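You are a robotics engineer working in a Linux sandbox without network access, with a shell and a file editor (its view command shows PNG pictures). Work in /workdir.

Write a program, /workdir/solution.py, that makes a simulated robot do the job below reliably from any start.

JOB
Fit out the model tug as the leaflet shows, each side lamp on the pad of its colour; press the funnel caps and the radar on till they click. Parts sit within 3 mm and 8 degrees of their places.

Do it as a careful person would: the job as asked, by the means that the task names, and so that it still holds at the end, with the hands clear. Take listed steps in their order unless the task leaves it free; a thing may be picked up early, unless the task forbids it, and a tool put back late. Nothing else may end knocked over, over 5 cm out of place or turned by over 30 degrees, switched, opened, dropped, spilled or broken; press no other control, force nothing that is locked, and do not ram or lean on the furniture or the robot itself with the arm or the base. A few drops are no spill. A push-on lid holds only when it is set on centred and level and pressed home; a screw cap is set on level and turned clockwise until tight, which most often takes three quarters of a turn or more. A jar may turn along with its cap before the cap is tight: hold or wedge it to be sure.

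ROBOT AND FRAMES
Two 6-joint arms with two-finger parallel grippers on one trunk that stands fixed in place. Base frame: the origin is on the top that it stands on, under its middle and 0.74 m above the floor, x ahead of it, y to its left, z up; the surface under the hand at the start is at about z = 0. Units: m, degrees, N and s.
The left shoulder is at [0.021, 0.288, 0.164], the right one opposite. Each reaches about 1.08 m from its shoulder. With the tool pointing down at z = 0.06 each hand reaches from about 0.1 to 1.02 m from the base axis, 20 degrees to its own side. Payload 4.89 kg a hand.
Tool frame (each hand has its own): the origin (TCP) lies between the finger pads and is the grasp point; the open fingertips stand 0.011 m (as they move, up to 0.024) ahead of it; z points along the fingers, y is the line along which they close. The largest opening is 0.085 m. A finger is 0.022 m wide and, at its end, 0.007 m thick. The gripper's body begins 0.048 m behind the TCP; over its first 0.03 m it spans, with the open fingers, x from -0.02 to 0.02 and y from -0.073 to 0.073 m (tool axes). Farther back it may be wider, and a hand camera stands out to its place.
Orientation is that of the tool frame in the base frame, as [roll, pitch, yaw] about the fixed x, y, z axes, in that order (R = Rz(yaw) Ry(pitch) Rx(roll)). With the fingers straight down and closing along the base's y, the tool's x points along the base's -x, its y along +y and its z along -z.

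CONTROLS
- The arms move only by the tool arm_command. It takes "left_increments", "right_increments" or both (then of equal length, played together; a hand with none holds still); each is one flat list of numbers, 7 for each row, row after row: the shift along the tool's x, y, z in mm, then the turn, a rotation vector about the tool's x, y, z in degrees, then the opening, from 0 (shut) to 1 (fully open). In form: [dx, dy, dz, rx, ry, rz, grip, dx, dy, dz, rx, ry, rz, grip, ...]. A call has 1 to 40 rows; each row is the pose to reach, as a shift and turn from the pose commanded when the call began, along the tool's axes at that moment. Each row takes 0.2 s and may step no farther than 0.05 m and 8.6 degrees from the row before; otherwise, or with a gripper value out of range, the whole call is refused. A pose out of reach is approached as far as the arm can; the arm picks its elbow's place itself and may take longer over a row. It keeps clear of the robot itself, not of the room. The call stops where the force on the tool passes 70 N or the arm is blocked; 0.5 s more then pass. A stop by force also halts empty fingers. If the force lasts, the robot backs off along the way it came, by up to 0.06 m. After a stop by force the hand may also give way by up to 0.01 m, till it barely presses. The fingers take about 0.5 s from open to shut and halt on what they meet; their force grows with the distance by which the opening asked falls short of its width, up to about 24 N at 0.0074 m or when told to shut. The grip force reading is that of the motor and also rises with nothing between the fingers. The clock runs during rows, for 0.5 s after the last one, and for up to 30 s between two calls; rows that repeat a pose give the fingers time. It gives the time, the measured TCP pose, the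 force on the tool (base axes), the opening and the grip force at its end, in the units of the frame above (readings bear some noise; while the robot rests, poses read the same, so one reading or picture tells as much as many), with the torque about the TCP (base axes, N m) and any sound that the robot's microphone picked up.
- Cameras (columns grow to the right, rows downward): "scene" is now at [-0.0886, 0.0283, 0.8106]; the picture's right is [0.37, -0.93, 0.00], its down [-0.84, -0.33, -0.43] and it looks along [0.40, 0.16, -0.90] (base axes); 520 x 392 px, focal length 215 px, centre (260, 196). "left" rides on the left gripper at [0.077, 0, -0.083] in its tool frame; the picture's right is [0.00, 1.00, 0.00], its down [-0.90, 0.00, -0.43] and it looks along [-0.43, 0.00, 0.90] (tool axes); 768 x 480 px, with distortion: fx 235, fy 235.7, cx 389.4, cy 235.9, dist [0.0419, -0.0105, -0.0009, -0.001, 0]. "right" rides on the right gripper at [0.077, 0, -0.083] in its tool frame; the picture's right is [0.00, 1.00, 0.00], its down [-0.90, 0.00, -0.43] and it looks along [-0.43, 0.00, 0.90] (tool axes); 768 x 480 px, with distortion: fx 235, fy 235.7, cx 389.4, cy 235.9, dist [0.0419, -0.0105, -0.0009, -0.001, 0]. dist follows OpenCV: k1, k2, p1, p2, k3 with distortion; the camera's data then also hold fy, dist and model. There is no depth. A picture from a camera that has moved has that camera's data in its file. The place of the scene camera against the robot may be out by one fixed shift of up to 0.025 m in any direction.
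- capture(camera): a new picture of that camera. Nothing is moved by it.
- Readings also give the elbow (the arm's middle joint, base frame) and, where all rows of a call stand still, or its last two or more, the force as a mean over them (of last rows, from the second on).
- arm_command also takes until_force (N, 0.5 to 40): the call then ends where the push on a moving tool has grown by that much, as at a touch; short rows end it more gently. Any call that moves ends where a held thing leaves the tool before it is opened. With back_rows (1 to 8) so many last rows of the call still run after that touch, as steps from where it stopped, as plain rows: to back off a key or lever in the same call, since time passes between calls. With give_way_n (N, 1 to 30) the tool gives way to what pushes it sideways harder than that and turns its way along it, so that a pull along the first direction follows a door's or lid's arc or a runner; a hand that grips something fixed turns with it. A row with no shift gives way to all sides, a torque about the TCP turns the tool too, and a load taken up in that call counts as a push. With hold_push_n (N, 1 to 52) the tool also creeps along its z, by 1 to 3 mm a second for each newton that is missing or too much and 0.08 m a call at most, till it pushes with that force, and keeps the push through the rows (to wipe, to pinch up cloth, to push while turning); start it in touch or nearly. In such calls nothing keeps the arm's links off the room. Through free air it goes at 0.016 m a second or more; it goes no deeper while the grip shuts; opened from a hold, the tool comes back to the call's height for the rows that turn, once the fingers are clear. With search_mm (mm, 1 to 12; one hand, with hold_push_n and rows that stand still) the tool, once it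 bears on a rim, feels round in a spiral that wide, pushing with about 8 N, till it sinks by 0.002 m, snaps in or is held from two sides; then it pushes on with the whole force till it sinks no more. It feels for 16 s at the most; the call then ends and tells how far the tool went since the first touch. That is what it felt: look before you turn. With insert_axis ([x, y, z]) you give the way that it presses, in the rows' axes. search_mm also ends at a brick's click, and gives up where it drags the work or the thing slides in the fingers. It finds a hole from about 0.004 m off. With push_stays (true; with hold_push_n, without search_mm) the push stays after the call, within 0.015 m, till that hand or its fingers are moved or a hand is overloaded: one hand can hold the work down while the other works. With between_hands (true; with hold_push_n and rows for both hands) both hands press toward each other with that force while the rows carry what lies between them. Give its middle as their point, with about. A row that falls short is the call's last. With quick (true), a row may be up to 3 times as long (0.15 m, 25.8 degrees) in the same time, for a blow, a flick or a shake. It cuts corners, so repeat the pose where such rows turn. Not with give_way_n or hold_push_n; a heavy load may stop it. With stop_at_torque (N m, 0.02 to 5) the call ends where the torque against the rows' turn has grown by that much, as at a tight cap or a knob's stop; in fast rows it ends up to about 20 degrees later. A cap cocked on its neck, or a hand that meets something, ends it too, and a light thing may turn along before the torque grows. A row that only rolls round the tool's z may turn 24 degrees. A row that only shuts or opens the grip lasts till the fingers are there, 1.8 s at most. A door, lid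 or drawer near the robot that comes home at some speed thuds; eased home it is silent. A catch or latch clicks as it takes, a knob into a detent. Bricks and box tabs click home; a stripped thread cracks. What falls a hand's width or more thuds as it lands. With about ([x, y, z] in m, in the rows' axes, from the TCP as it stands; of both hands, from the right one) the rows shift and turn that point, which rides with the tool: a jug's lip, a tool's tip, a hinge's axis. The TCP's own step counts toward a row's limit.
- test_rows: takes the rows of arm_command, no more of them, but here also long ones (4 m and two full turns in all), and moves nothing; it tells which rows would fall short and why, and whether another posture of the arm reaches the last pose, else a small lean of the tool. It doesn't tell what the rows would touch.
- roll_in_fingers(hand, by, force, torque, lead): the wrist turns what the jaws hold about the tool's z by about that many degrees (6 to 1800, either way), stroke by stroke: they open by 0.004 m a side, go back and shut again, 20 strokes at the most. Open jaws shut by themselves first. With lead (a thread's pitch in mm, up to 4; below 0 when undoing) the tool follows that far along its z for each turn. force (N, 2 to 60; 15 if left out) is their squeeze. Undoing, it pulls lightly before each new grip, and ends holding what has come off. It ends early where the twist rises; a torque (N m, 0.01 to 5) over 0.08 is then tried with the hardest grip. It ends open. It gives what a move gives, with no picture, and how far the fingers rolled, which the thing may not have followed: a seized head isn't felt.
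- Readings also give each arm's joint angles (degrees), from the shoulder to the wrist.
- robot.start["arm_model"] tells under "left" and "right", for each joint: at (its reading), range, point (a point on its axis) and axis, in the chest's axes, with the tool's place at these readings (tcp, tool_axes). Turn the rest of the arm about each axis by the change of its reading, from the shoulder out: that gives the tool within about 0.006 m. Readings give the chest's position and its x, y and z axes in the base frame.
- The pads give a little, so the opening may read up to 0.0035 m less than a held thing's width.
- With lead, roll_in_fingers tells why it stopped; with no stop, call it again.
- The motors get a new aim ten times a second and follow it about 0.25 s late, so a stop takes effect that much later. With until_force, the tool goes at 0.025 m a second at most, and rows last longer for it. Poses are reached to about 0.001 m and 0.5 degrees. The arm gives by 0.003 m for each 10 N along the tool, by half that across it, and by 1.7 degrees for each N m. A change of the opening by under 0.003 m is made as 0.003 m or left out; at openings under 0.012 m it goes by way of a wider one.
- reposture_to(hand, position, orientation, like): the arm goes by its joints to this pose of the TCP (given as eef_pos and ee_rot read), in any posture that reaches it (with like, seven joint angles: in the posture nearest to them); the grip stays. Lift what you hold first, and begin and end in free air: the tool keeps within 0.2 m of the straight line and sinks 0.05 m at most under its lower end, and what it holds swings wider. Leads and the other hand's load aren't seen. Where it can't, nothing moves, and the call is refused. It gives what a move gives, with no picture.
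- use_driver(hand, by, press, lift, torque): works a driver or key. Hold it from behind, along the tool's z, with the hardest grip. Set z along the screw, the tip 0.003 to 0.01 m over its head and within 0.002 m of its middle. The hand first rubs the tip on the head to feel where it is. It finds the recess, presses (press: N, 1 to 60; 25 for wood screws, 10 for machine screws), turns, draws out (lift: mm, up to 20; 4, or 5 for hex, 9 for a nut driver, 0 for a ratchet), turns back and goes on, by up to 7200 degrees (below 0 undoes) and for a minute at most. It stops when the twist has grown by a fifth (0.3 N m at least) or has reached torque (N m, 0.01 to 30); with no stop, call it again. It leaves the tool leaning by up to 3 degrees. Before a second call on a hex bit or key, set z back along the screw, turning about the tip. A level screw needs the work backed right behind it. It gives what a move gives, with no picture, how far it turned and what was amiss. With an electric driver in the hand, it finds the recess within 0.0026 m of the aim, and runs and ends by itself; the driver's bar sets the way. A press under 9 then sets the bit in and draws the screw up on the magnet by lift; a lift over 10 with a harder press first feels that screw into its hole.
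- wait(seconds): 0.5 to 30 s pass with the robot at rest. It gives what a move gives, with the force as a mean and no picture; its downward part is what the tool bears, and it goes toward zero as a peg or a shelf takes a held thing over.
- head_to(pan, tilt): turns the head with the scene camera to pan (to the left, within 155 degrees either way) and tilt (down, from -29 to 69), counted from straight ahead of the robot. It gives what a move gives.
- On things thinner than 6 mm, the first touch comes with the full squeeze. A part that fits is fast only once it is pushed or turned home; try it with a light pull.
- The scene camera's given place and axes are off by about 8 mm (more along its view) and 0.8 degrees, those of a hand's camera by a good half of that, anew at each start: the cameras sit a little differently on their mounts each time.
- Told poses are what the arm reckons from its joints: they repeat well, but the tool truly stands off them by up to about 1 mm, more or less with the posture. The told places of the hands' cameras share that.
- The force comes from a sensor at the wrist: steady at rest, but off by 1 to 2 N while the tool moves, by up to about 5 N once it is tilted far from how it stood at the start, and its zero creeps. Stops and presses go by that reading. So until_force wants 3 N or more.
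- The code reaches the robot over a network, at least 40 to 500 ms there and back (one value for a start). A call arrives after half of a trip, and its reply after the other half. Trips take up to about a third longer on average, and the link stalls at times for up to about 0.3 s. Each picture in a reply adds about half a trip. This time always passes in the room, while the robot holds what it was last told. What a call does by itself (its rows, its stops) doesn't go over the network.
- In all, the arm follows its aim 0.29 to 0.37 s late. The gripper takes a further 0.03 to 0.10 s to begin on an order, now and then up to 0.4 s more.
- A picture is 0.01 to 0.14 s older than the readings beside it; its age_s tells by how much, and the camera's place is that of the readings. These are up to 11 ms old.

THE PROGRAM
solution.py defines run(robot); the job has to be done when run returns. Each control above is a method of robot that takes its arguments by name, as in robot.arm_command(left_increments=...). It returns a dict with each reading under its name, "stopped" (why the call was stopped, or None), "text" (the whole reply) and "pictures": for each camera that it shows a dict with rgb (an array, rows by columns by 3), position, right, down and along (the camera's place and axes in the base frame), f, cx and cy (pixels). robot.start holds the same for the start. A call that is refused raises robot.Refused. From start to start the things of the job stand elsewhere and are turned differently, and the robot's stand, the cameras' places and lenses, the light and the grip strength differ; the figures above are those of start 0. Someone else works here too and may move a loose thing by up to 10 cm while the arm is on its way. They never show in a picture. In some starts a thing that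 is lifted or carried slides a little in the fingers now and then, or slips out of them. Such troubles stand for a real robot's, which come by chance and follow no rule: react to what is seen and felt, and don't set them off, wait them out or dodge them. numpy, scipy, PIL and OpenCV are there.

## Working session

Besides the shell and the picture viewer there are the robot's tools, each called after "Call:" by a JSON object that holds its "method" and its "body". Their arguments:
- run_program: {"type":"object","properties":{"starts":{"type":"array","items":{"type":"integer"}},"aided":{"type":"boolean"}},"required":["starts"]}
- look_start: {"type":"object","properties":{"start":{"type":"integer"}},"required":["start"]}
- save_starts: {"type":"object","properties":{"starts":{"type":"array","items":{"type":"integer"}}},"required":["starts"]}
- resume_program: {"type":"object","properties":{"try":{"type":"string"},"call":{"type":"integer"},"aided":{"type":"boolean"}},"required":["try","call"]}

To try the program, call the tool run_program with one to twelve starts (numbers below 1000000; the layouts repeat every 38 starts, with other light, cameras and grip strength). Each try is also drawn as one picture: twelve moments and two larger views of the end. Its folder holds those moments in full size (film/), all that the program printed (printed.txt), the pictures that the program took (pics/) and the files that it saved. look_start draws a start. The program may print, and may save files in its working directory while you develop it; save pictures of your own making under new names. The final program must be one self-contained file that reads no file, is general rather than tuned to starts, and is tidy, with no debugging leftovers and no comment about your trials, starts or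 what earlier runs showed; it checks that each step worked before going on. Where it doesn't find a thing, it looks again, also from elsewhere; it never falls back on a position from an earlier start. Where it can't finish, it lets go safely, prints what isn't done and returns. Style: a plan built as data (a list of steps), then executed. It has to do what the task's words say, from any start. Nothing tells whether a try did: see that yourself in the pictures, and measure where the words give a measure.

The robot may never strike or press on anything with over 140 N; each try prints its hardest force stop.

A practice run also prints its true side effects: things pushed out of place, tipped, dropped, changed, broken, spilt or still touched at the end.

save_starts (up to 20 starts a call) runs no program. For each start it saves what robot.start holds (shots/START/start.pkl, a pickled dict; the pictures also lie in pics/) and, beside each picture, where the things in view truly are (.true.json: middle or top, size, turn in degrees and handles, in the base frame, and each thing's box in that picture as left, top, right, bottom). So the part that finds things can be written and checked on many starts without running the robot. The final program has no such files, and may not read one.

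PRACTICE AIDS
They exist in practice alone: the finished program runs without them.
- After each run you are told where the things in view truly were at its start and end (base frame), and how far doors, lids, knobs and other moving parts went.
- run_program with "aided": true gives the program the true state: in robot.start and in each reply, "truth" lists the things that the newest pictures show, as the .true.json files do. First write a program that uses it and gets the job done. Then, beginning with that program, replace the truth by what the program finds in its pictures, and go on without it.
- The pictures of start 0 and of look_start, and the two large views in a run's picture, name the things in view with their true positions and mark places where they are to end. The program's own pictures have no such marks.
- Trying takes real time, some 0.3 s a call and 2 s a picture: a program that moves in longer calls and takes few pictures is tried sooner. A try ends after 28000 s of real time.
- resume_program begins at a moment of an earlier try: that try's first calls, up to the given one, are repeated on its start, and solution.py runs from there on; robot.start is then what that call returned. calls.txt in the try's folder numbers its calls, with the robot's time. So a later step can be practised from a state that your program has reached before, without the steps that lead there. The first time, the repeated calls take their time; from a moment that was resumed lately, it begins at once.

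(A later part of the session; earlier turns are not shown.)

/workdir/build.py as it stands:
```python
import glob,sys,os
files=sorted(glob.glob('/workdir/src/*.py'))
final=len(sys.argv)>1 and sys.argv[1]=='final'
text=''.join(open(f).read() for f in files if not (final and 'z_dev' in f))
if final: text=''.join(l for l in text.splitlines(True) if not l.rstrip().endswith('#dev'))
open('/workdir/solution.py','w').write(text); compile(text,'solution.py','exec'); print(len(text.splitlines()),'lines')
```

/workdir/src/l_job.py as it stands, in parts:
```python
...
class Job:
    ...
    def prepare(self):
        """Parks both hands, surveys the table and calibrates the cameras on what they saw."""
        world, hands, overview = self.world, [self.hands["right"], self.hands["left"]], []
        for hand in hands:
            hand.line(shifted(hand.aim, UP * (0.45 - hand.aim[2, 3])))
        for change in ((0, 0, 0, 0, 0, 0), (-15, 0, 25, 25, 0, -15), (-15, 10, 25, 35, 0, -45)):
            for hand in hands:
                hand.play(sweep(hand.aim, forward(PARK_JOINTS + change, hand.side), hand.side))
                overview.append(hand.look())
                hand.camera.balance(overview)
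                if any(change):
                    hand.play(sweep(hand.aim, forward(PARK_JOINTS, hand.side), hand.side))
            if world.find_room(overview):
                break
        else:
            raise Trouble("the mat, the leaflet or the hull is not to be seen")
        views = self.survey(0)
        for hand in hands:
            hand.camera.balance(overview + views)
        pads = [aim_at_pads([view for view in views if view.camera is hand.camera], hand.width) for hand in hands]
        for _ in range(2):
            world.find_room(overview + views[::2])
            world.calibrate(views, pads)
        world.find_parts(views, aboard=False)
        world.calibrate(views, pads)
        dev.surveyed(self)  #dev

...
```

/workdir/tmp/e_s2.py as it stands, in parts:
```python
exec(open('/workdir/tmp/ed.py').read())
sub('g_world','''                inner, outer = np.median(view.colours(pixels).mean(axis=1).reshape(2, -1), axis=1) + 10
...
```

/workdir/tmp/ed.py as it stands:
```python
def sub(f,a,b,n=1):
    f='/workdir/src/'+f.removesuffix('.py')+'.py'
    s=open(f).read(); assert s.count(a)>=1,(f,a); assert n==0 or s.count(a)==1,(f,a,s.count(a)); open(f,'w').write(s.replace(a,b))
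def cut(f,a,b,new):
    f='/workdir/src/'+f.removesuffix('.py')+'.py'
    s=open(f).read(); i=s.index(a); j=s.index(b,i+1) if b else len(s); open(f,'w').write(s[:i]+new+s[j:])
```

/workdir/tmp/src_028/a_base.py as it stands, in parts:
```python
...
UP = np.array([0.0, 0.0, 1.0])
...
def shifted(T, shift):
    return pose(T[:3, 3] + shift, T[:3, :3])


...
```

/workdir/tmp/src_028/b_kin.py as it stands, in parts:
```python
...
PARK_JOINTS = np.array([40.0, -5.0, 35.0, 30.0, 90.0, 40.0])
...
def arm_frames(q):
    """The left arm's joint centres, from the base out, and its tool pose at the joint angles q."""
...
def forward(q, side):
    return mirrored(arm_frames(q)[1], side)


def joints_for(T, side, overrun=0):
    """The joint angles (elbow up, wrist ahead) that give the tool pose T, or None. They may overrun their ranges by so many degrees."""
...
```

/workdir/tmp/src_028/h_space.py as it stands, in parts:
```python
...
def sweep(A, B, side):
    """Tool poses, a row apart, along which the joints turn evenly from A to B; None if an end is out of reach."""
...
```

```bash
cd /workdir && cat runs/030_start290/log.txt | cut -c1-300; tail -12 runs/030_start290/calls.txt | cut -c1-200; cat src/k_hand.py src/b_kin.py; grep -n "def sweep" -A14 src/h_space.py; grep -v "held\|settled\|confirm\|hull \|at grasp\|width\|lined up\|lowered\|pushed\|pressed\|pads\|REPLY" runs/031_start309/log.txt | cut -c1-150 | head -90
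```

```text
2 1357s REPLY stopped in row 7 (left hand): the arm was blocked (forearm on something outside); the commanded pose is now the measured one ['the left forearm leant on something, up to 104 N', 'hardest press of base, trunk or arm so far: 52 N', 'stops so far: 1', 'stopped in row 7 (left hand): the ar
3 1358s REPLY stopped in row 1 (left hand): the arm was blocked; the commanded pose is now the measured one ['the left forearm leant on something, up to 66 N', 'hardest press of base, trunk or arm so far: 60 N', 'stops so far: 2', 'stopped in row 1 (left hand): the arm was blocked; the commanded pos
4 1359s REPLY None ['the left forearm leant on something, up to 15 N', 'hardest press of base, trunk or arm so far: 60 N', 'stops so far: 2']
628 1344.7 s capture
629 1349.8 s arm_command
630 1351.3 s arm_command
631 1351.4 s capture
632 1351.5 s capture
633 1352.6 s wait
634 1355.1 s arm_command
635 1356.9 s arm_command
636 1357.8 s arm_command
637 1358.9 s arm_command
638 1359.8 s arm_command
639 1360.7 s arm_command


# ---------------------------------------------------------------- driving a hand

class Trouble(Exception):
    """Something went otherwise than planned."""


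class Obstructed(Trouble):
    """The hand can't go, or take hold, where it was meant to."""


class Failure(Trouble):
    """All that was tried for a part has come to nothing."""


class Hand:
    """One arm with its gripper and camera. Tool is its measured pose, aim the one last commanded."""

    def __init__(self, robot, name):
        self.robot, self.name, self.side = robot, name, SIDES[name]
        self.opening, self.held, self.clicked = WIDEST, None, False
        self.note(robot.start)
        self.aim, self.camera = self.tool, Camera(robot.start["pictures"][name], self.tool)

    def note(self, reply):
        position, angles, self.width = (reply[f"{self.name}_{key}"] for key in ("eef_pos", "ee_rot", "grip_width"))
        self.force = np.array(reply[f"{self.name}_contact_force"])  #dev
        self.tool = pose(position, Rotation.from_euler("xyz", angles, degrees=True).as_matrix())
        self.clicked |= any(line.startswith("heard") and ("snap" in line or "click" in line) for line in reply["text"].splitlines())

    def send(self, poses, **options):
        """One command, with a row for each tool pose. Returns why it was cut short, if it was."""
        rows = [[*D[:3, 3] / MM, *np.degrees(rotvec(D[:3, :3])), self.opening / WIDEST] for D in inverse(self.aim) @ poses]
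        try:
            reply = self.robot.arm_command(**{f"{self.name}_increments": np.ravel(rows).tolist()}, **options)
        except self.robot.Refused as refusal:
            raise Obstructed(f"a move was refused: {refusal}") from None
        self.note(reply)
        cut = reply["stopped"] or ("the arm fell short" if "out of reach" in reply["text"] else "")
        self.aim = self.tool if cut or "hold_push_n" in options else rigid(poses[-1])
        if "left the tool" in cut:
            raise Trouble("the part slipped out of the fingers")
        return cut

    def play(self, path):
        """Moves through tool poses in free air. If it is stopped, it goes a little way back."""
        way = [self.aim, *path]
        for first in range(0, len(path), 20):
            if cut := self.send(path[first:first + 20]):
                reached = int(np.argmin([distance(T, self.tool) + twist(T, self.tool) / 300 for T in way[:first + 21]]))
                for T in way[max(0, reached - 3):reached + 1][::-1]:
                    self.send(self.rows_to(T))
                raise Obstructed(cut)
        if distance(self.tool, path[-1]) > 0.0025 or twist(self.tool, path[-1]) > 1.5:
            self.aim = self.tool
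            self.send(self.rows_to(path[-1]) + path[-1:])

    def rows_to(self, goal, step=0.03):
        count = min(int(max(distance(self.aim, goal) / step, twist(self.aim, goal) / 6)) + 1, 39)
        return [between(self.aim, goal, (k + 1) / count) for k in range(count)]

    def line(self, goal, step=0.03):
        self.play(self.rows_to(goal, step) + [goal])

    def feel(self, goal, force, step=MM):
        """Moves straight toward a tool pose till the push has grown by this force. Returns whether it did."""
        cut = self.send(self.rows_to(goal, step), until_force=force)
        if cut and "as was asked" not in cut:
            raise Obstructed(cut)
        return bool(cut)

    def set_opening(self, opening):
        self.opening = min(opening, WIDEST)
        self.send([self.aim] * 2)

    def look(self):
        picture = self.robot.capture(camera=self.name)["pictures"][self.name]
        riders = [Body("hand", hand_shape(round(self.width, 3)), np.eye(4), rides=True), *filter(None, [self.held])]
        return View(self.camera.straighten(picture["rgb"]), self.camera, self.tool, riders)


# ---------------------------------------------------------------- the arms' kinematics

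SIDES = {"left": 1, "right": -1}
BASE_XY, SHOULDER_Z = np.array([0.06, 0.42]), 0.164
UPPER_ARM, FOREARM, WRIST_OFFSET, WRIST_LINK, HAND_LENGTH = 0.425, 0.392, 0.134, 0.1, 0.242
JOINT_LOW = np.array([-60, -60, 12, -60, 15, -168])
JOINT_HIGH = np.array([110, 100, 160, 265, 165, 168])
OVERRUN = 60  # goals are chosen within the ranges above, but an arm may find itself this far outside them
PARK_JOINTS = np.array([40.0, -5.0, 35.0, 30.0, 90.0, 40.0])


def mirrored(T, side):
    """The right arm is the mirror image of the left one."""
    M = np.diag([1.0, side, 1.0, 1.0])
    return M @ T @ M


def arm_frames(q):
    """The left arm's joint centres, from the base out, and its tool pose at the joint angles q."""
    q1, q2, q3, q4, q5, q6 = np.radians(q)
    ahead, across = np.array([np.cos(q1), -np.sin(q1), 0]), np.array([np.sin(q1), np.cos(q1), 0])
    top = np.array([*BASE_XY, SHOULDER_Z])
    elbow = top + UPPER_ARM * (np.sin(q2) * ahead + np.cos(q2) * UP)
    wrist = elbow + FOREARM * (np.sin(q2 + q3) * ahead + np.cos(q2 + q3) * UP)
    pitch = q4 - q2 - q3
    link = np.cos(pitch) * ahead + np.sin(pitch) * UP
    z = np.sin(q5) * np.cross(across, link) - np.cos(q5) * across
    x = -np.cos(q6) * link + np.sin(q6) * np.cross(z, link)
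    flange = wrist - WRIST_OFFSET * across + WRIST_LINK * link
    tool = pose(flange + HAND_LENGTH * z, np.c_[x, np.cross(z, x), z])
    inward = -WRIST_OFFSET * across
    return np.array([top, top + inward, elbow + inward, elbow, wrist, wrist + inward, flange]), tool


def forward(q, side):
    return mirrored(arm_frames(q)[1], side)


def joints_for(T, side, overrun=0):
    """The joint angles (elbow up, wrist ahead) that give the tool pose T, or None. They may overrun their ranges by so many degrees."""
    T = mirrored(T, side)
    x, z = T[:3, 0], T[:3, 2]
    flange = T[:3, 3] - HAND_LENGTH * z - [*BASE_XY, SHOULDER_Z]
    radius = np.hypot(*flange[:2])
    if radius < WRIST_OFFSET + 0.03:
        return None
    q1 = -np.arctan2(flange[1], flange[0]) - np.arcsin(WRIST_OFFSET / radius)
    ahead, across = np.array([np.cos(q1), -np.sin(q1), 0]), np.array([np.sin(q1), np.cos(q1), 0])
    link = unit(np.cross(z, across))
    wrist = flange - WRIST_LINK * link
    out, high = wrist @ ahead, wrist[2]
    bend = (out ** 2 + high ** 2 - UPPER_ARM ** 2 - FOREARM ** 2) / (2 * UPPER_ARM * FOREARM)
    if abs(bend) > 1 + overrun / 1000:
        return None
    q3 = np.arccos(np.clip(bend, -1, 1))
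    q2 = np.arctan2(out, high) - np.arctan2(FOREARM * np.sin(q3), UPPER_ARM + FOREARM * np.cos(q3))
    q = np.degrees([q1, q2, q3, q2 + q3 + np.arctan2(link[2], link @ ahead), np.arccos(-z @ across),
                    np.arctan2(x @ np.cross(z, link), -x @ link)])
    return q if np.all(q >= JOINT_LOW - overrun) and np.all(q <= JOINT_HIGH + overrun) else None
48:def sweep(A, B, side):
49-    """Tool poses, a row apart, along which the joints turn evenly from A to B; None if an end is out of reach."""
50-    a, b = joints_for(A, side, OVERRUN), joints_for(B, side, OVERRUN)
51-    if a is None or b is None:
52-        return None
53-    fine = [forward(a + (b - a) * t, side) for t in np.linspace(0, 1, 9)]
54-    count = int(8 * max(max(distance(P, Q) / 0.04, twist(P, Q) / 7.5) for P, Q in zip(fine, fine[1:]))) + 1
55-    return [forward(a + (b - a) * (k + 1) / count, side) for k in range(count)] + [B]
56-
57-
58-class Space:
59-    """The room as it is known now, for one arm while the other is parked. The fingers may come close to what lies at a seat's level."""
60-
61-    def __init__(self, world, side, without=None, level=None):
62-        self.world, self.side, self.middle = world, side, tool_down((0.38, 0.08 * side, 0.3))
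6 1272s room 0.19 0.36 0.27
45 1334s room 0.15 0.27 0.22
45 1334s room 0.25 0.44 0.28
45 1334s STEP 0 bollard cpu 71.98 MB 246
45 1334s move bollard final right at [ 296. -147.   18.] w16 tilt0 lean0>0 sure=True cost0.0
64 1394s sits bollard 0.86 0.28 [0.2 -0.1 0.1 -0.1 -0.1 0.1] []
64 1394s STEP 1 bollard cpu 95.16 MB 246
64 1394s move bollard final right at [439. -40.  18.] w16 tilt0 lean0>0 sure=True cost0.0
81 1420s sits bollard 0.96 0.29 [-0.1 -0.1 0.0 -0.0 -0.1 -0.3] []
81 1420s STEP 2 bollard cpu 96.53 MB 246
81 1420s move bollard aside right at [ 395. -284.   17.] w13 tilt179 lean46>43 sure=False cost2.0
88 1453s inspect bollard 0.89 0.26 [-0.2 -0.1 -0.7 1.1 -0.2 69.0] 179.49
88 1453s move bollard aside right at [ 394. -284.   18.] w13 tilt179 lean46>43 sure=True cost2.0
103 1502s move bollard aside right at [ 394. -284.   16.] w16 tilt90 lean55>35 sure=False cost2.6
109 1513s inspect bollard 1.17 0.35 [-0.2 1.8 -0.6 4.5 0.5 -112.5] 85.92
109 1513s move bollard aside right at [ 392. -285.   15.] w16 tilt86 lean51>35 sure=True cost2.3
125 1547s move bollard final right at [ 394. -284.   18.] w16 tilt0 lean0>0 sure=True cost0.0
142 1572s sits bollard 0.80 0.29 [0.1 -0.1 -0.0 0.2 -0.1 -0.2] []
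142 1572s STEP 3 bollard cpu 141.02 MB 246
142 1572s move bollard aside right at [ 493. -304.    7.] w16 tilt82 lean0>8 sure=False cost-0.1
149 1591s inspect bollard 0.97 0.26 [-0.1 -0.2 0.8 -2.4 -0.6 15.1] 84.50
149 1591s move bollard aside right at [ 494. -304.    7.] w16 tilt85 lean0>5 sure=True cost-0.2
164 1623s move bollard aside right at [ 393. -284.   15.] w16 tilt90 lean35>55 sure=False cost2.7
170 1633s inspect bollard 1.14 0.27 [0.0 1.6 -0.9 4.0 5.5 -45.1] 84.40
170 1633s move bollard aside right at [ 393. -286.   15.] w16 tilt84 lean49>35 sure=True cost2.3
185 1664s move bollard final right at [ 395. -285.   18.] w16 tilt0 lean0>0 sure=True cost0.0
202 1689s sits bollard 0.98 0.36 [-0.2 0.3 0.1 -0.0 0.0 -0.3] []
202 1689s STEP 4 capstan cpu 153.51 MB 246
202 1689s move capstan aside right at [ 375. -125.   20.] w19 tilt180 lean39>51 sure=False cost2.0
209 1727s inspect capstan 1.00 0.38 [-0.3 -0.2 -0.2 -0.1 0.3 -83.2] 179.71
209 1727s move capstan aside right at [ 374. -124.   20.] w19 tilt180 lean39>51 sure=True cost2.0
220 1769s SLID 0.12 0.29 [2.5 0.1 0.1 0.2 4.6 0.0]
224 1778s move capstan aside right at [ 414. -183.   18.] w22 tilt90 lean28>62 sure=False cost2.4
230 1788s inspect capstan 1.22 0.33 [1.6 0.4 -1.6 0.4 -5.0 -7.8] 85.00
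230 1788s move capstan aside right at [ 415. -185.   18.] w22 tilt85 lean50>35 sure=True cost1.9
245 1817s move capstan final right at [ 394. -125.   21.] w22 tilt1 lean1>0 sure=True cost0.1
262 1842s sits capstan 1.34 0.44 [0.0 -0.0 -0.2 -0.1 0.1 0.3] []
262 1842s STEP 5 work boat cpu 202.75 MB 246
262 1842s move work boat aside right at [ 255. -205.   17.] w66 tilt180 lean47>43 sure=False cost2.6
269 1862s inspect work boat 0.91 0.49 [0.1 -0.2 -0.1 -0.4 0.1 -179.9] 179.84
269 1862s move work boat aside right at [ 254. -205.   17.] w66 tilt180 lean47>43 sure=True cost2.6
285 1900s move work boat aside right at [ 395. -284.   20.] w66 tilt90 lean55>35 sure=False cost4.9
291 1911s inspect work boat 1.05 0.27 [-0.2 0.2 -0.2 -0.3 -0.1 -179.8] 89.68
291 1911s move work boat aside right at [ 395. -284.   20.] w66 tilt90 lean55>35 sure=True cost4.9
307 1945s move work boat final right at [ 394. -284.   17.] w24 tilt0 lean0>0 sure=True cost0.0
326 1976s sits work boat 0.87 0.25 [0.0 -0.4 0.2 -0.6 -0.1 0.4] [152.9 40.5 35.5 41.1]
326 1976s STEP 6 winch cpu 218.08 MB 246
326 1976s move winch aside right at [394. 335.  24.] w28 tilt180 lean39>51 sure=False cost1.7
332 1997s inspect winch 0.78 0.26 [0.6 0.6 -0.4 -1.2 -0.7 179.8] 179.41
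332 1997s move winch aside right at [394. 335.  24.] w28 tilt179 lean39>51 sure=True cost1.7
347 2035s move winch aside left at [ 394. -125.   29.] w28 tilt90 lean55>35 sure=False cost2.4
353 2044s inspect winch 1.06 0.24 [-0.2 0.3 -0.9 3.0 0.5 0.1] 93.18
353 2044s move winch aside left at [ 395. -124.   28.] w28 tilt93 lean46>47 sure=True cost2.7
373 2086s move winch final left at [ 394. -125.   23.] w42 tilt0 lean0>0 sure=True cost0.0
389 2113s sits winch 0.73 0.26 [0.1 0.0 0.6 -0.1 0.7 -0.8] [140.3 44.1 -4.6 93.5]
389 2113s STEP 7 deckhouse cpu 243.22 MB 246
389 2113s move deckhouse final left at [275. 315.  26.] w58 tilt0 lean12>12 sure=False cost0.1
396 2127s inspect deckhouse 1.26 0.40 [0.2 0.1 -0.1 -0.2 0.0 -0.1] 0.18
396 2127s move deckhouse final left at [275. 316.  26.] w58 tilt0 lean12>12 sure=True cost0.1
415 2160s sits deckhouse 1.59 0.63 [0.2 0.1 -0.4 0.2 -0.3 0.2] [397.6 247.3]
415 2160s STEP 8 funnel cpu 246.35 MB 246
415 2160s move funnel final left at [ 211. -153.   32.] w22 tilt0 lean0>0 sure=True cost0.0
433 2190s sits funnel 0.89 0.30 [-0.0 -0.1 -0.3 -0.3 -0.2 1.5] []
433 2190s STEP 9 funnel cpu 248.66 MB 246
433 2190s move funnel aside right at [ 300. -378.   10.] w22 tilt90 lean35>55 sure=False cost2.7
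440 2208s inspect funnel 1.07 0.32 [-0.5 -0.6 0.3 0.2 0.5 76.1] 90.15
440 2208s move funnel aside right at [ 301. -379.   10.] w22 tilt90 lean35>55 sure=True cost2.7
458 2250s move funnel final right at [ 232. -183.   32.] w22 tilt0 lean0>0 sure=True cost0.0
474 2277s sits funnel 0.87 0.27 [0.1 -0.2 -0.1 -0.5 0.1 0.5] []
474 2277s STEP 10 wheelhouse cpu 253.88 MB 246
474 2277s move wheelhouse final right at [460. 264.  27.] w46 tilt0 lean0>0 sure=False cost0.2
480 2290s inspect wheelhouse 1.09 0.33 [-0.5 0.7 0.3 0.2 0.1 0.1] 0.23
480 2290s move wheelhouse final right at [459. 264.  27.] w46 tilt0 lean0>0 sure=True cost0.2
499 2326s sits wheelhouse 0.76 0.38 [-0.2 -0.1 0.2 -0.1 -0.0 0.1] [230.4 70.2 110.8 68.2]
499 2326s STEP 11 funnel cap cpu 257.97 MB 246
499 2326s move funnel cap final left at [ 240. -274.   16.] w23 tilt0 lean0>0 sure=True cost0.3
520 2366s sits funnel cap 1.14 0.36 [0.1 -1.0 0.6 0.5 0.1 0.1] []
525 2377s STEP 12 funnel cap cpu 260.79 MB 246
525 2377s move funnel cap aside left at [ 355. -205.   16.] w23 tilt180 lean39>51 sure=False cost2.0
532 2408s inspect funnel cap 0.91 0.39 [0.4 0.2 -0.1 0.1 -0.2 60.5] 179.48
532 2408s move funnel cap aside left at [ 355. -206.   16.] w23 tilt179 lean38>51 sure=True cost2.0
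547 2454s move funnel cap aside left at [ 314. -224.   19.] w23 tilt90 lean35>55 sure=False cost4.1
553 2463s inspect funnel cap 1.19 0.40 [-0.2 0.2 -0.1 0.2 0.6 -22.4] 90.15
553 2463s move funnel cap aside left at [ 314. -224.   19.] w23 tilt90 lean35>55 sure=True cost4.1
569 2494s move funnel cap final left at [ 314. -224.   16.] w23 tilt0 lean0>0 sure=True cost0.0
587 2524s sits funnel cap 0.83 0.32 [0.0 -0.0 0.0 -0.1 0.0 0.7] []
587 2524s STEP 13 roof cpu 302.05 MB 246
587 2524s move roof aside left at [395. 116.  18.] w62 tilt180 lean39>51 sure=False cost2.2
595 2554s inspect roof 1.09 0.42 [-0.1 -0.0 0.1 -0.4 -0.0 0.0] 179.70
595 2554s move roof aside left at [395. 116.  18.] w62 tilt180 lean39>51 sure=True cost2.2
```

```bash
cd /workdir && export OMP_NUM_THREADS=1 && cat > tmp/u8.py <<'E'
exec(open('/workdir/tmp/lib.py').read())
import pickle
print(os.listdir('runs/030_start290'))
E
python3 tmp/u8.py; sed -n 1,47p src/h_space.py; sed -n 58,142p src/h_space.py
```

```text
['log.txt', 'film', 'calls.txt', 'solution.py', 'printed.txt', 'pics', 'film.png']


# ---------------------------------------------------------------- keeping clear

FAR, FINGER_CORNERS = 0.015, 48
SWINGS, HOUSING = np.arange(JOINT_LOW[0], JOINT_HIGH[0], 2), WRIST_OFFSET * np.array([1, 1.25, 1.5])
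HEAD = [((0, 0, 0.11), (-0.11, 0, 0.8), 0.02), ((-0.09, 0, 0.78), (-0.09, 0, 0.85), 0.08)]  # post and housing: from, to, radius


@lru_cache(maxsize=None)
def hand_balls(opening):
    """The room that the robot's controller leaves round a hand, as balls (x, y, z, radius)."""
    y, tip = opening / 2, fingertip_z(opening)
    finger = np.array([(0, y + 0.004, tip - 0.008, 0.033), (0, y + 0.018, tip - 0.05, 0.042), (0, 0.045, -0.075, 0.045)])
    return np.r_[finger, finger * (1, -1, 1, 1), [(0.078, 0, -0.09, 0.028), (0, 0, -0.11, 0.068), (0, 0, -0.17, 0.068)]]


@lru_cache(maxsize=None)
def hand_boxes(opening):
    """Boxes round the half of the hand with y > 0, as centres and half sizes, and the corners of both halves."""
    y, tip = opening / 2 / MM, fingertip_z(opening) / MM
    spans = MM * np.array([
        [(-8.5, 8.5), (y, y + 7.5), (tip - 3, tip)], [(-11, 11), (y, y + 7.5), (tip - 38, tip - 2.5)],
        [(-7.5, 7.5), (y + 7, y + 13), (tip - 40, tip - 5)], [(-21, 21), (y + 1, y + 15), (-48, tip - 37)],
        [(-15, 15), (y + 1, y + 35), (-48, tip - 43)], [(-15, 15), (y + 1, max(54, y + 35)), (-50, tip - 56)],
        [(-24, 24), (0, max(65, y + 35)), (-96, -46)], [(-64, 0), (0, 20), (-124, -76)],
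        [(-42, 42), (0, 42), (-250, -96)], [(36, 108), (0, 18), (-134, -78)]])
    corners = np.vstack([np.array(box(*span)) * (1, side, 1) for span in spans for side in (1, -1)])
    return np.float32(spans.mean(axis=2)), np.float32(np.ptp(spans, axis=2) / 2), corners


def box_gap(points, centres, halves):
    outside = np.maximum(np.abs(points[:, None] - centres) - halves, 0)
    return np.sqrt(np.einsum("ijk,ijk->ij", outside, outside).min(initial=FAR ** 2))


def capsule_gap(balls, capsules):
    a, b, radii = (np.array(column, float) for column in zip(*capsules))
    offsets = balls[:, None, :3] - a
    along = np.clip((offsets * (b - a)).sum(axis=2) / ((b - a) ** 2).sum(axis=1), 0, 1)
    return (np.linalg.norm(offsets - along[..., None] * (b - a), axis=2) - radii - balls[:, 3:]).min()


def arm_capsules(joints):
    return [(a, b, 0.08) for a, b in zip([joints[0] * (1, 1, 0), *joints], joints)]


class Space:
    """The room as it is known now, for one arm while the other is parked. The fingers may come close to what lies at a seat's level."""

    def __init__(self, world, side, without=None, level=None):
        self.world, self.side, self.middle = world, side, tool_down((0.38, 0.08 * side, 0.3))
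        things = [apply(body.pose, body.shape.cloud) for body in world.bodies if body not in (world.leaflet, without)]
        self.points = np.float32(np.vstack([*things, apply(world.leaflet.pose, world.leaflet.shape.edges[:, :3])]))
        self.tree = cKDTree(self.points[::4])
        if level is not None:
            self.points[np.abs(self.points[:, 2] - level) < 0.007, 2] -= 0.007
        self.walls = world.mat.pose[:2, 3] + (0.36, 0.585)
        joints, tool = arm_frames(PARK_JOINTS)
        self.others = HEAD + arm_capsules(np.r_[joints, [tool[:3, 3]]] * (1, -side, 1))
        # The shoulder's housing swings low over the table: the narrowest gap on the way to each angle of the first joint.
        angles = np.radians(SWINGS)[:, None]
        x, y = BASE_XY[0] - HOUSING * np.sin(angles), side * (BASE_XY[1] - HOUSING * np.cos(angles))
        housing = np.stack(np.broadcast_arrays(x, y, SHOULDER_Z), -1)
        gaps = cKDTree(self.points[self.points[:, 2] > 0.06]).query(housing)[0].min(axis=1) - 0.088
        self.swing_gaps = np.minimum.accumulate(gaps[::-1])[::-1]

    def room_gaps(self, points):
        """How far each point is from the walls and the leaflet."""
        leaflet = self.world.leaflet
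        return np.min([-leaflet.shape.solids[1].depth(apply(inverse(leaflet.pose), points)) - 0.002,
                       self.walls[0] - points[:, 0], self.walls[1] - points[:, 1], points[:, 1] + 0.68], axis=0)

    def hand_gap(self, T, opening, held=None, grazing=False):
        """How far, up to FAR, the hand and what it holds are from the things. Grazing fingers may come close to the floor."""
        centres, halves, corners = hand_boxes(round(opening, 3))
        points = apply(np.float32(inverse(T)), self.points)
        points = points[(points[:, 2] < 0.11) & (np.abs(points[:, 1]) < 0.095) & (np.abs(points[:, 0]) < 0.125)]
        near = points[points[:, 2] < 0.04]
        near[:, 1] = np.abs(near[:, 1])
        gap, corners = box_gap(near, centres, halves), apply(T, corners)
        if held:
            gap = min(gap, box_gap(apply(inverse(held.pose), points), held.shape.centre, np.ptp(held.shape.corners, axis=0) / 2))
            corners = np.r_[corners, apply(T @ held.pose, held.shape.corners)]
        heights = corners[:, 2] - self.world.floor(corners)
        heights[:FINGER_CORNERS] *= 10 if grazing else 1
        return min(gap, self.room_gaps(corners).min(), heights.min())

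    def arm_gap(self, T, opening=WIDEST, overrun=0):
        """How far the arm is from the robot itself and from the room at this tool pose; -1 where it can't get there."""
        q = joints_for(T, self.side, overrun)
        if q is None:
            return -1
        joints = arm_frames(q)[0] * (1, self.side, 1)
        upper, fore, wrist = (np.c_[np.vstack([np.linspace(joints[k], joints[k + 1], count) for k, count in links]), np.full(size, radius)]
                              for links, size, radius in ((((1, 7), (2, 2)), 9, 0.06), (((3, 7),), 7, 0.055), (((4, 3), (5, 3)), 6, 0.065)))
        balls = hand_balls(round(opening, 3))
        hand, links = np.c_[apply(T, balls[:, :3]), balls[:, 3]], np.r_[upper, fore, wrist, [[*joints[2], 0.086]]]
        room = np.min([self.room_gaps(links[:, :3]), self.tree.query(links[:, :3], distance_upper_bound=0.1)[0], links[:, 2]], axis=0)
        return min(capsule_gap(np.r_[hand, wrist], arm_capsules(joints)[:3]), capsule_gap(np.r_[hand, links], self.others),
                   (room - links[:, 3]).min() - 0.01, np.interp(q[0], SWINGS, self.swing_gaps))

    def cost(self, poses, opening):
        """What it costs to pass these tool poses: more for narrow gaps, infinite where the robot can't."""
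        arm = hand = FAR
        for T in poses:
            arm = min(arm, self.arm_gap(T, opening))
            hand = min(hand, self.hand_gap(T, opening, grazing=True)) if arm > -0.008 else 0
            if hand < 0.0012:
                return np.inf
        return max(0, 1 - hand / 0.008) ** 2 * 3 + (1 - arm / FAR) ** 2

    def route(self, start, goal, opening, held, squeezes=(0,)):
        """The lowest clear way from one tool pose to another, or None. If need be, so much of the room to spare is given up."""
        hand = min(0.012, self.hand_gap(start, opening, held), self.hand_gap(goal, opening, held)) * 0.9
        arm = min(0.005, self.arm_gap(start, opening, OVERRUN), self.arm_gap(goal, opening, OVERRUN)) - 0.002
        heights = (0, 0.1, 0.13, 0.16, 0.2, 0.25, 0.32)[2 if distance(start, goal) > 0.06 else 0:]

        def raised(T, height):
            choices = (shifted(T, UP * max(0, share * (height - T[2, 3]))) for share in (1, 0.7, 0.4))
            return next((choice for choice in choices if self.arm_gap(choice, opening) >= arm - squeeze), T)

        for squeeze, via, height in itertools.product(squeezes, ([], [self.middle]), heights):
            corners = [start, raised(start, height), *via, raised(goal, height), goal]
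            legs = [sweep(A, B, self.side) for A, B in zip(corners, corners[1:]) if not np.allclose(A, B)]
            if None not in legs:
                path = [start, *itertools.chain(*legs)]
                probes = path[1:] + [between(A, B, 0.5) for A, B in zip(path, path[1:])]
                if (all(self.hand_gap(T, opening, held) >= min(hand, max(hand - squeeze, 0.3 * hand)) for T in probes) and
                        all(self.arm_gap(T, opening, OVERRUN) >= arm - squeeze for T in path[1:])):
                    return path[1:] + [goal]
        return None
```

View /workdir/runs/030_start290/film.png

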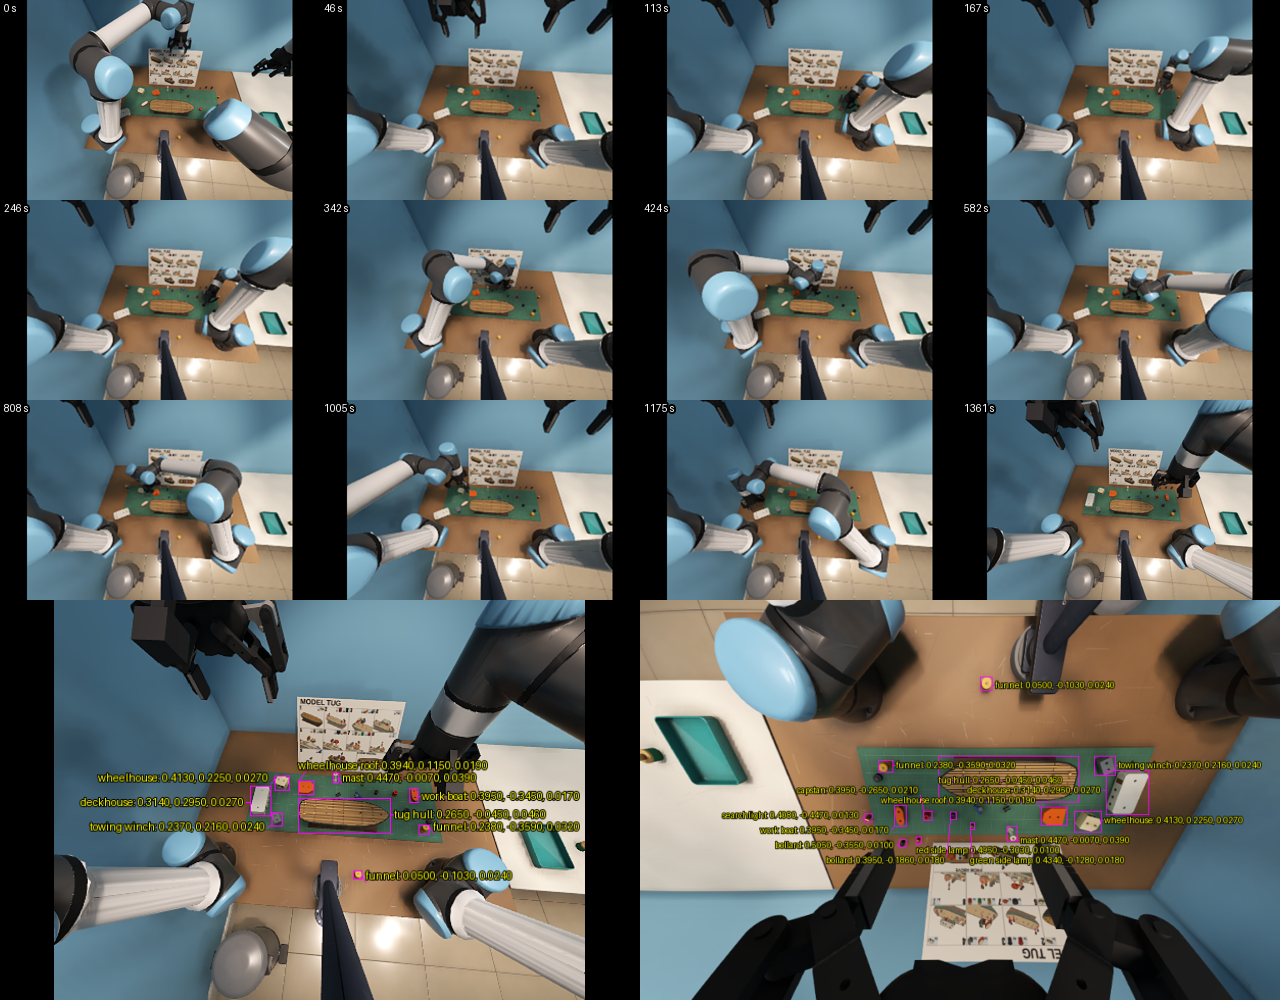

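```bash
cd /workdir && export OMP_NUM_THREADS=1 && python3 - <<'E'
exec(open('/workdir/tmp/ed.py').read())
sub('l_job','UP * (0.45 - hand.aim[2, 3])','UP * max(0, 0.45 - hand.aim[2, 3])')
E
cat > tmp/u8.py <<'E'
exec(open('/workdir/tmp/lib.py').read())
T=forward(PARK_JOINTS,1); print(T[:3,3])
for dz in (0,.05,.1,.15,.2):
    q=joints_for(shifted(T,-UP*dz),1,60); print(dz,q,arm_frames(q)[0][3])
print(sweep(T,T,1).__len__())
E
python3 tmp/u8.py; python3 build.py
```

```text
[0.17 0.15 0.68]
0 [40. -5. 35. 30. 90. 40.] [0.03 0.44 0.59]
0.05 [ 40.   -12.92  53.29  40.38  90.    40.  ] [-0.01  0.48  0.58]
0.1 [ 40.   -18.47  66.97  48.5   90.    40.  ] [-0.04  0.51  0.57]
0.15 [ 40.   -22.81  78.47  55.67  90.    40.  ] [-0.07  0.53  0.56]
0.2 [ 40.   -26.3   88.66  62.36  90.    40.  ] [-0.08  0.54  0.55]
2
2242 lines
```

Call:
{"method": "resume_program", "body": {"try": "029_start290", "call": 630}}

```text
start 290: the program ran to its end; ended at 3209 s after 898 calls; force stops 0; side effects: none; picture: runs/032_start290/film.png
truly, at the start (base frame, m): tug hull middle [0.265, -0.045, 0.046], turned -90.0 degrees; deckhouse middle [0.192, 0.337, 0.026], turned -64.0 degrees; wheelhouse middle [0.413, 0.225, 0.027], turned 74.0 degrees; funnel middle [0.05, -0.103, 0.024], turned 31.0 degrees; funnel middle [0.238, -0.359, 0.032], turned 104.0 degrees; wheelhouse roof middle [0.413, 0.094, 0.019], turned 114.0 degrees; mast middle [0.447, -0.007, 0.039], turned -48.0 degrees; searchlight middle [0.408, -0.447, 0.013], turned 55.0 degrees; red side lamp middle [0.495, -0.303, 0.01], turned -4.0 degrees; green side lamp middle [0.434, -0.128, 0.018], turned -157.0 degrees; towing winch middle [0.455, 0.353, 0.022], turned 176.0 degrees; work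 boat middle [0.295, 0.174, 0.017], turned -137.0 degrees; capstan middle [0.281, -0.279, 0.021], turned 140.0 degrees; bollard middle [0.506, -0.406, 0.01], turned 58.0 degrees; bollard middle [0.505, -0.355, 0.01], turned -90.0 degrees; bollard middle [0.395, -0.186, 0.018], turned 6.0 degrees
truly, at the end (base frame, m): tug hull middle [0.265, -0.045, 0.046], turned -90.0 degrees; deckhouse middle [0.265, -0.067, 0.093], turned -90.0 degrees; funnel middle [0.28, -0.029, 0.126], turned 65.0 degrees; funnel middle [0.25, -0.029, 0.126], turned 154.0 degrees; wheelhouse roof middle [0.265, -0.096, 0.143], turned -90.0 degrees; mast middle [0.265, -0.076, 0.175], turned 36.0 degrees; searchlight middle [0.265, -0.116, 0.157], turned -90.0 degrees; red side lamp middle [0.286, -0.096, 0.154], turned 17.0 degrees; green side lamp middle [0.244, -0.095, 0.154], turned 159.0 degrees; towing winch middle [0.265, 0.021, 0.09], turned -90.0 degrees; work boat middle [0.265, 0.067, 0.083], turned 90.0 degrees; capstan middle [0.265, -0.185, 0.087], turned 112.0 degrees; bollard middle [0.287, 0.103, 0.084], turned 138.0 degrees; bollard middle [0.243, 0.103, 0.084], turned -20.0 degrees; bollard middle [0.292, -0.153, 0.084], turned 23.0 degrees; bollard middle [0.238, -0.153, 0.084], turned 125.0 degrees
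funnel cap: the part slipped out of the fingers
funnel cap: the part slipped out of the fingers
The funnel cap does not sit as it should.
roof: the part slipped out of the fingers
The tug is fitted out.
```

```bash
cd /workdir; grep -v "held\|settled\|confirm\|s hull \|at grasp\|width\|lined up\|lowered\|pads\|REPLY" runs/032_start290/log.txt | cut -c1-150 | sed -n '/STEP 7/,$p' | head -100
```

```text
357 2096s STEP 7 deckhouse cpu 206.89 MB 247
357 2096s move deckhouse aside left at [314. 295.  26.] w58 tilt180 lean39>51 sure=False cost2.5
363 2112s inspect deckhouse 1.10 0.47 [0.2 -0.1 -0.3 0.3 -0.1 -0.0] 179.88
363 2112s move deckhouse aside left at [314. 295.  26.] w58 tilt180 lean39>51 sure=True cost2.5
379 2152s move deckhouse aside left at [ 376. -224.   67.] w58 tilt90 lean43>47 sure=False cost1.8
385 2163s inspect deckhouse 1.20 0.37 [0.0 -0.1 -1.1 0.0 0.5 179.8] 89.94
385 2163s move deckhouse aside left at [ 375. -225.   67.] w58 tilt90 lean43>47 sure=True cost1.8
400 2198s move deckhouse final left at [ 375. -226.   26.] w58 tilt0 lean0>1 sure=True cost0.0
418 2229s sits deckhouse 1.46 0.53 [0.1 -0.1 -0.2 -0.2 -0.1 -0.1] [379.3 212.3]
418 2229s STEP 8 funnel cpu 220.77 MB 247
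418 2229s move funnel final left at [  50. -103.   24.] w22 tilt0 lean12>12 sure=True cost0.2
436 2258s sits funnel 0.85 0.21 [-0.2 -0.1 0.0 -0.1 0.3 0.4] []
436 2258s STEP 9 funnel cpu 222.88 MB 247
436 2258s move funnel final left at [ 239. -359.   32.] w22 tilt0 lean12>12 sure=True cost0.2
453 2286s sits funnel 0.92 0.32 [-0.4 -0.1 -0.1 -0.1 0.6 -0.1] []
453 2286s STEP 10 wheelhouse cpu 225.14 MB 247
453 2286s move wheelhouse final left at [413. 225.  27.] w46 tilt0 lean0>0 sure=False cost0.0
459 2296s inspect wheelhouse 1.16 0.32 [0.1 0.2 0.1 0.1 -0.2 -0.0] 0.24
459 2296s move wheelhouse final left at [413. 225.  27.] w46 tilt0 lean0>0 sure=True cost0.0
480 2335s sits wheelhouse 0.81 0.37 [-0.1 -0.4 -0.2 -0.4 0.3 -0.3] [249.4 90.8 98.4 77.3]
480 2335s STEP 11 funnel cap cpu 229.23 MB 247
480 2335s move funnel cap final left at [ 277. -392.   16.] w23 tilt0 lean0>0 sure=True cost0.3
495 2363s pushed [0.1 -0.4 1.1]
498 2366s sits funnel cap 1.10 0.33 [0.3 -0.2 -0.0 0.4 0.0 -0.2] []
498 2366s STEP 12 funnel cap cpu 231.88 MB 247
498 2366s move funnel cap aside left at [ 317. -306.   15.] w23 tilt180 lean47>43 sure=False cost2.3
505 2395s inspect funnel cap 0.98 0.38 [-0.0 -0.2 -0.7 -0.2 0.9 -41.9] 178.85
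505 2395s move funnel cap aside left at [ 317. -306.   16.] w23 tilt179 lean46>43 sure=True cost2.2
519 2435s move funnel cap aside left at [ 375. -244.   19.] w23 tilt90 lean35>55 sure=False cost4.1
525 2446s inspect funnel cap 0.97 0.22 [0.1 -0.2 12.3 169.1 -56.7 -4.3] 90.80
525 2446s move funnel cap aside left at [ 372. -246.   19.] w23 tilt91 lean44>47 sure=True cost3.7
535 2467s TROUBLE the part slipped out of the fingers
544 2480s inspect funnel cap 0.82 0.28 [-6.0 9.1 15.8 120.5 133.7 0.7] 179.57
544 2480s move funnel cap aside left at [ 367. -238.   16.] w23 tilt180 lean39>51 sure=True cost2.2
553 2512s TROUBLE the part slipped out of the fingers
563 2532s inspect funnel cap
563 2532s move funnel cap final left at [ 304. -289.   17.] w23 tilt2 lean2>0 sure=True cost0.0
584 2568s sits funnel cap -0.09 0.04 [0.1 -0.2 0.1 -0.1 0.0 0.0] []
591 2582s sits funnel cap -0.04 0.04 [0.0 -0.1 0.2 -0.2 0.1 -0.1] []
597 2594s inspect funnel cap
637 2669s survey 321.44 missing [] hull [265.5 -44.9 45.3] -90.01 0.16 funnel cap:0.53
637 2669s move funnel cap aside right at [ 148. -133.    8.] w23 tilt179 lean32>59 sure=False cost2.2
644 2712s inspect funnel cap 0.58 0.19 [0.1 -0.4 -0.1 0.1 -0.6 -75.0] 179.96
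644 2712s move funnel cap aside right at [ 148. -133.    8.] w23 tilt180 lean31>59 sure=True cost2.4
660 2758s move funnel cap aside right at [ 354. -263.   19.] w23 tilt90 lean28>62 sure=False cost4.7
666 2768s inspect funnel cap 1.16 0.35 [-1.4 -1.7 -0.1 1.3 0.0 37.5] 88.49
666 2768s move funnel cap aside right at [ 352. -263.   19.] w23 tilt88 lean26>62 sure=True cost4.6
682 2800s move funnel cap final right at [ 335. -324.   16.] w23 tilt0 lean0>0 sure=True cost0.0
696 2825s pushed [0.1 -0.1 2.2]
699 2828s sits funnel cap 0.94 0.29 [0.8 -0.3 0.7 0.0 -0.0 -0.5] []
699 2828s STEP 13 roof cpu 352.73 MB 254
699 2828s move roof aside right at [395. 116.  18.] w58 tilt180 lean47>43 sure=False cost1.7
705 2851s inspect roof 1.11 0.48 [0.0 -0.1 0.1 -0.4 -0.3 -0.0] 179.72
705 2851s move roof aside right at [395. 116.  18.] w58 tilt180 lean47>43 sure=True cost1.7
716 2885s TROUBLE the part slipped out of the fingers
725 2900s inspect roof 1.12 0.32 [-41.5 24.4 -0.5 0.1 0.0 -30.8] 0.10
725 2900s move roof final right at [293. 259.  18.] w58 tilt0 lean0>0 sure=False cost0.1
731 2911s inspect roof 1.22 0.38 [-0.3 -0.1 0.1 0.1 -0.1 -0.0] 0.15
731 2911s move roof final right at [292. 259.  18.] w58 tilt0 lean0>0 sure=True cost0.1
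742 2932s SLID 0.06 0.27 [-0.2 0.0 -4.0 0.2 -0.0 -0.0]
749 2944s sits roof 1.15 0.37 [-0.3 0.1 -0.2 0.5 0.6 -0.6] [284.1 130.0 168.7 107.4]
749 2944s STEP 14 searchlight cpu 381.89 MB 254
749 2944s move searchlight final right at [ 408. -448.   11.] w14 tilt1 lean12>12 sure=False cost0.4
755 2957s inspect searchlight 0.91 0.25 [0.2 0.5 1.6 0.5 0.6 0.5] 0.33
755 2957s move searchlight final right at [ 408. -447.   13.] w14 tilt0 lean12>12 sure=True cost0.2
775 2992s sits searchlight 0.95 0.29 [-0.1 0.1 0.2 -0.0 0.4 -0.7] [166.7 132.7 97.7 81.5]
775 2992s STEP 15 green lamp cpu 386.52 MB 254
775 2992s move green lamp final right at [ 434. -128.   18.] w13 tilt0 lean0>0 sure=True cost0.3
793 3021s sits green lamp 0.85 0.18 [0.1 0.1 0.1 -0.1 -0.1 0.0] []
793 3021s STEP 16 red lamp cpu 389.74 MB 254
793 3021s move red lamp final right at [ 495. -303.   10.] w13 tilt0 lean0>0 sure=True cost0.2
810 3051s sits red lamp 0.59 0.24 [-0.2 0.1 0.1 -0.0 0.3 -0.1] []
810 3051s STEP 17 mast cpu 393.37 MB 254
810 3051s move mast final right at [447.  -7.  39.] w17 tilt0 lean12>12 sure=True cost0.7
826 3082s sits mast 0.94 0.32 [-0.0 0.0 -0.1 0.1 0.2 0.0] []
826 3082s STEP 18 radar cpu 397.96 MB 254
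826 3082s move radar aside right at [ 375. -105.   15.] w38 tilt89 lean34>55 sure=False cost2.6
832 3094s inspect radar 1.24 0.35 [0.2 0.0 -0.3 -0.4 -0.5 0.2] 89.65
832 3094s move radar aside right at [ 375. -105.   15.] w38 tilt90 lean43>47 sure=True cost2.5
846 3120s move radar final right at [395. -85.  18.] w38 tilt0 lean0>0 sure=True cost0.0
863 3146s sits radar 0.82 0.28 [0.1 -0.2 0.3 -0.6 1.3 -2.5] [154.2 89.2 49.4 40.8]
867 3158s pressed 32 [-0.4 0.3 0.3 -0.2 0.1 0.0] True
868 3160s STEP 19  cpu 404.20 MB 254
870 3162s sits radar 1.20 0.40 [0.1 -0.0 0.1 -0.2 -0.6 -2.3] [215.7 89.5 49.5 22.7]
872 3165s sits red lamp 0.70 0.28 [-0.1 0.4 0.4 0.0 -0.1 -0.0] []
874 3168s sits green lamp 0.95 0.25 [0.1 -0.0 0.4 -0.0 0.0 -0.0] []
876 3171s sits searchlight 0.93 0.28 [-0.3 -0.1 -0.1 0.0 -0.2 -0.2] [164.9 121.6 86.8 79.5]
878 3174s sits funnel cap 0.97 0.34 [-0.2 0.3 0.6 0.2 0.2 -0.3] []
880 3177s sits funnel cap 0.95 0.30 [-0.2 -0.2 0.5 0.1 0.2 0.3] []
882 3180s sits winch 0.85 0.27 [-0.0 0.7 -1.6 0.4 0.8 -0.3] [154.2 69.2 51.6 66.0]
884 3183s sits work boat 1.03 0.31 [-0.1 -0.3 -0.6 0.2 0.2 0.2] [180.1 37.7 24.5 39.6]
886 3188s sits capstan 1.32 0.42 [-0.1 -0.0 -0.1 0.1 0.4 0.5] []
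888 3191s sits bollard 0.67 0.14 [-0.1 -0.4 -0.1 -0.0 -0.4 0.1] []
890 3197s sits bollard 1.23 0.38 [-0.1 -0.0 0.1 -0.0 -0.0 0.5] []
892 3201s sits bollard 1.30 0.41 [0.0 0.1 0.1 -0.0 0.0 -0.1] []
894 3204s sits bollard 1.21 0.35 [-0.0 -0.0 0.0 0.0 -0.0 -0.0] []
895 3209s STEP 99  cpu 420.91 MB 254
```

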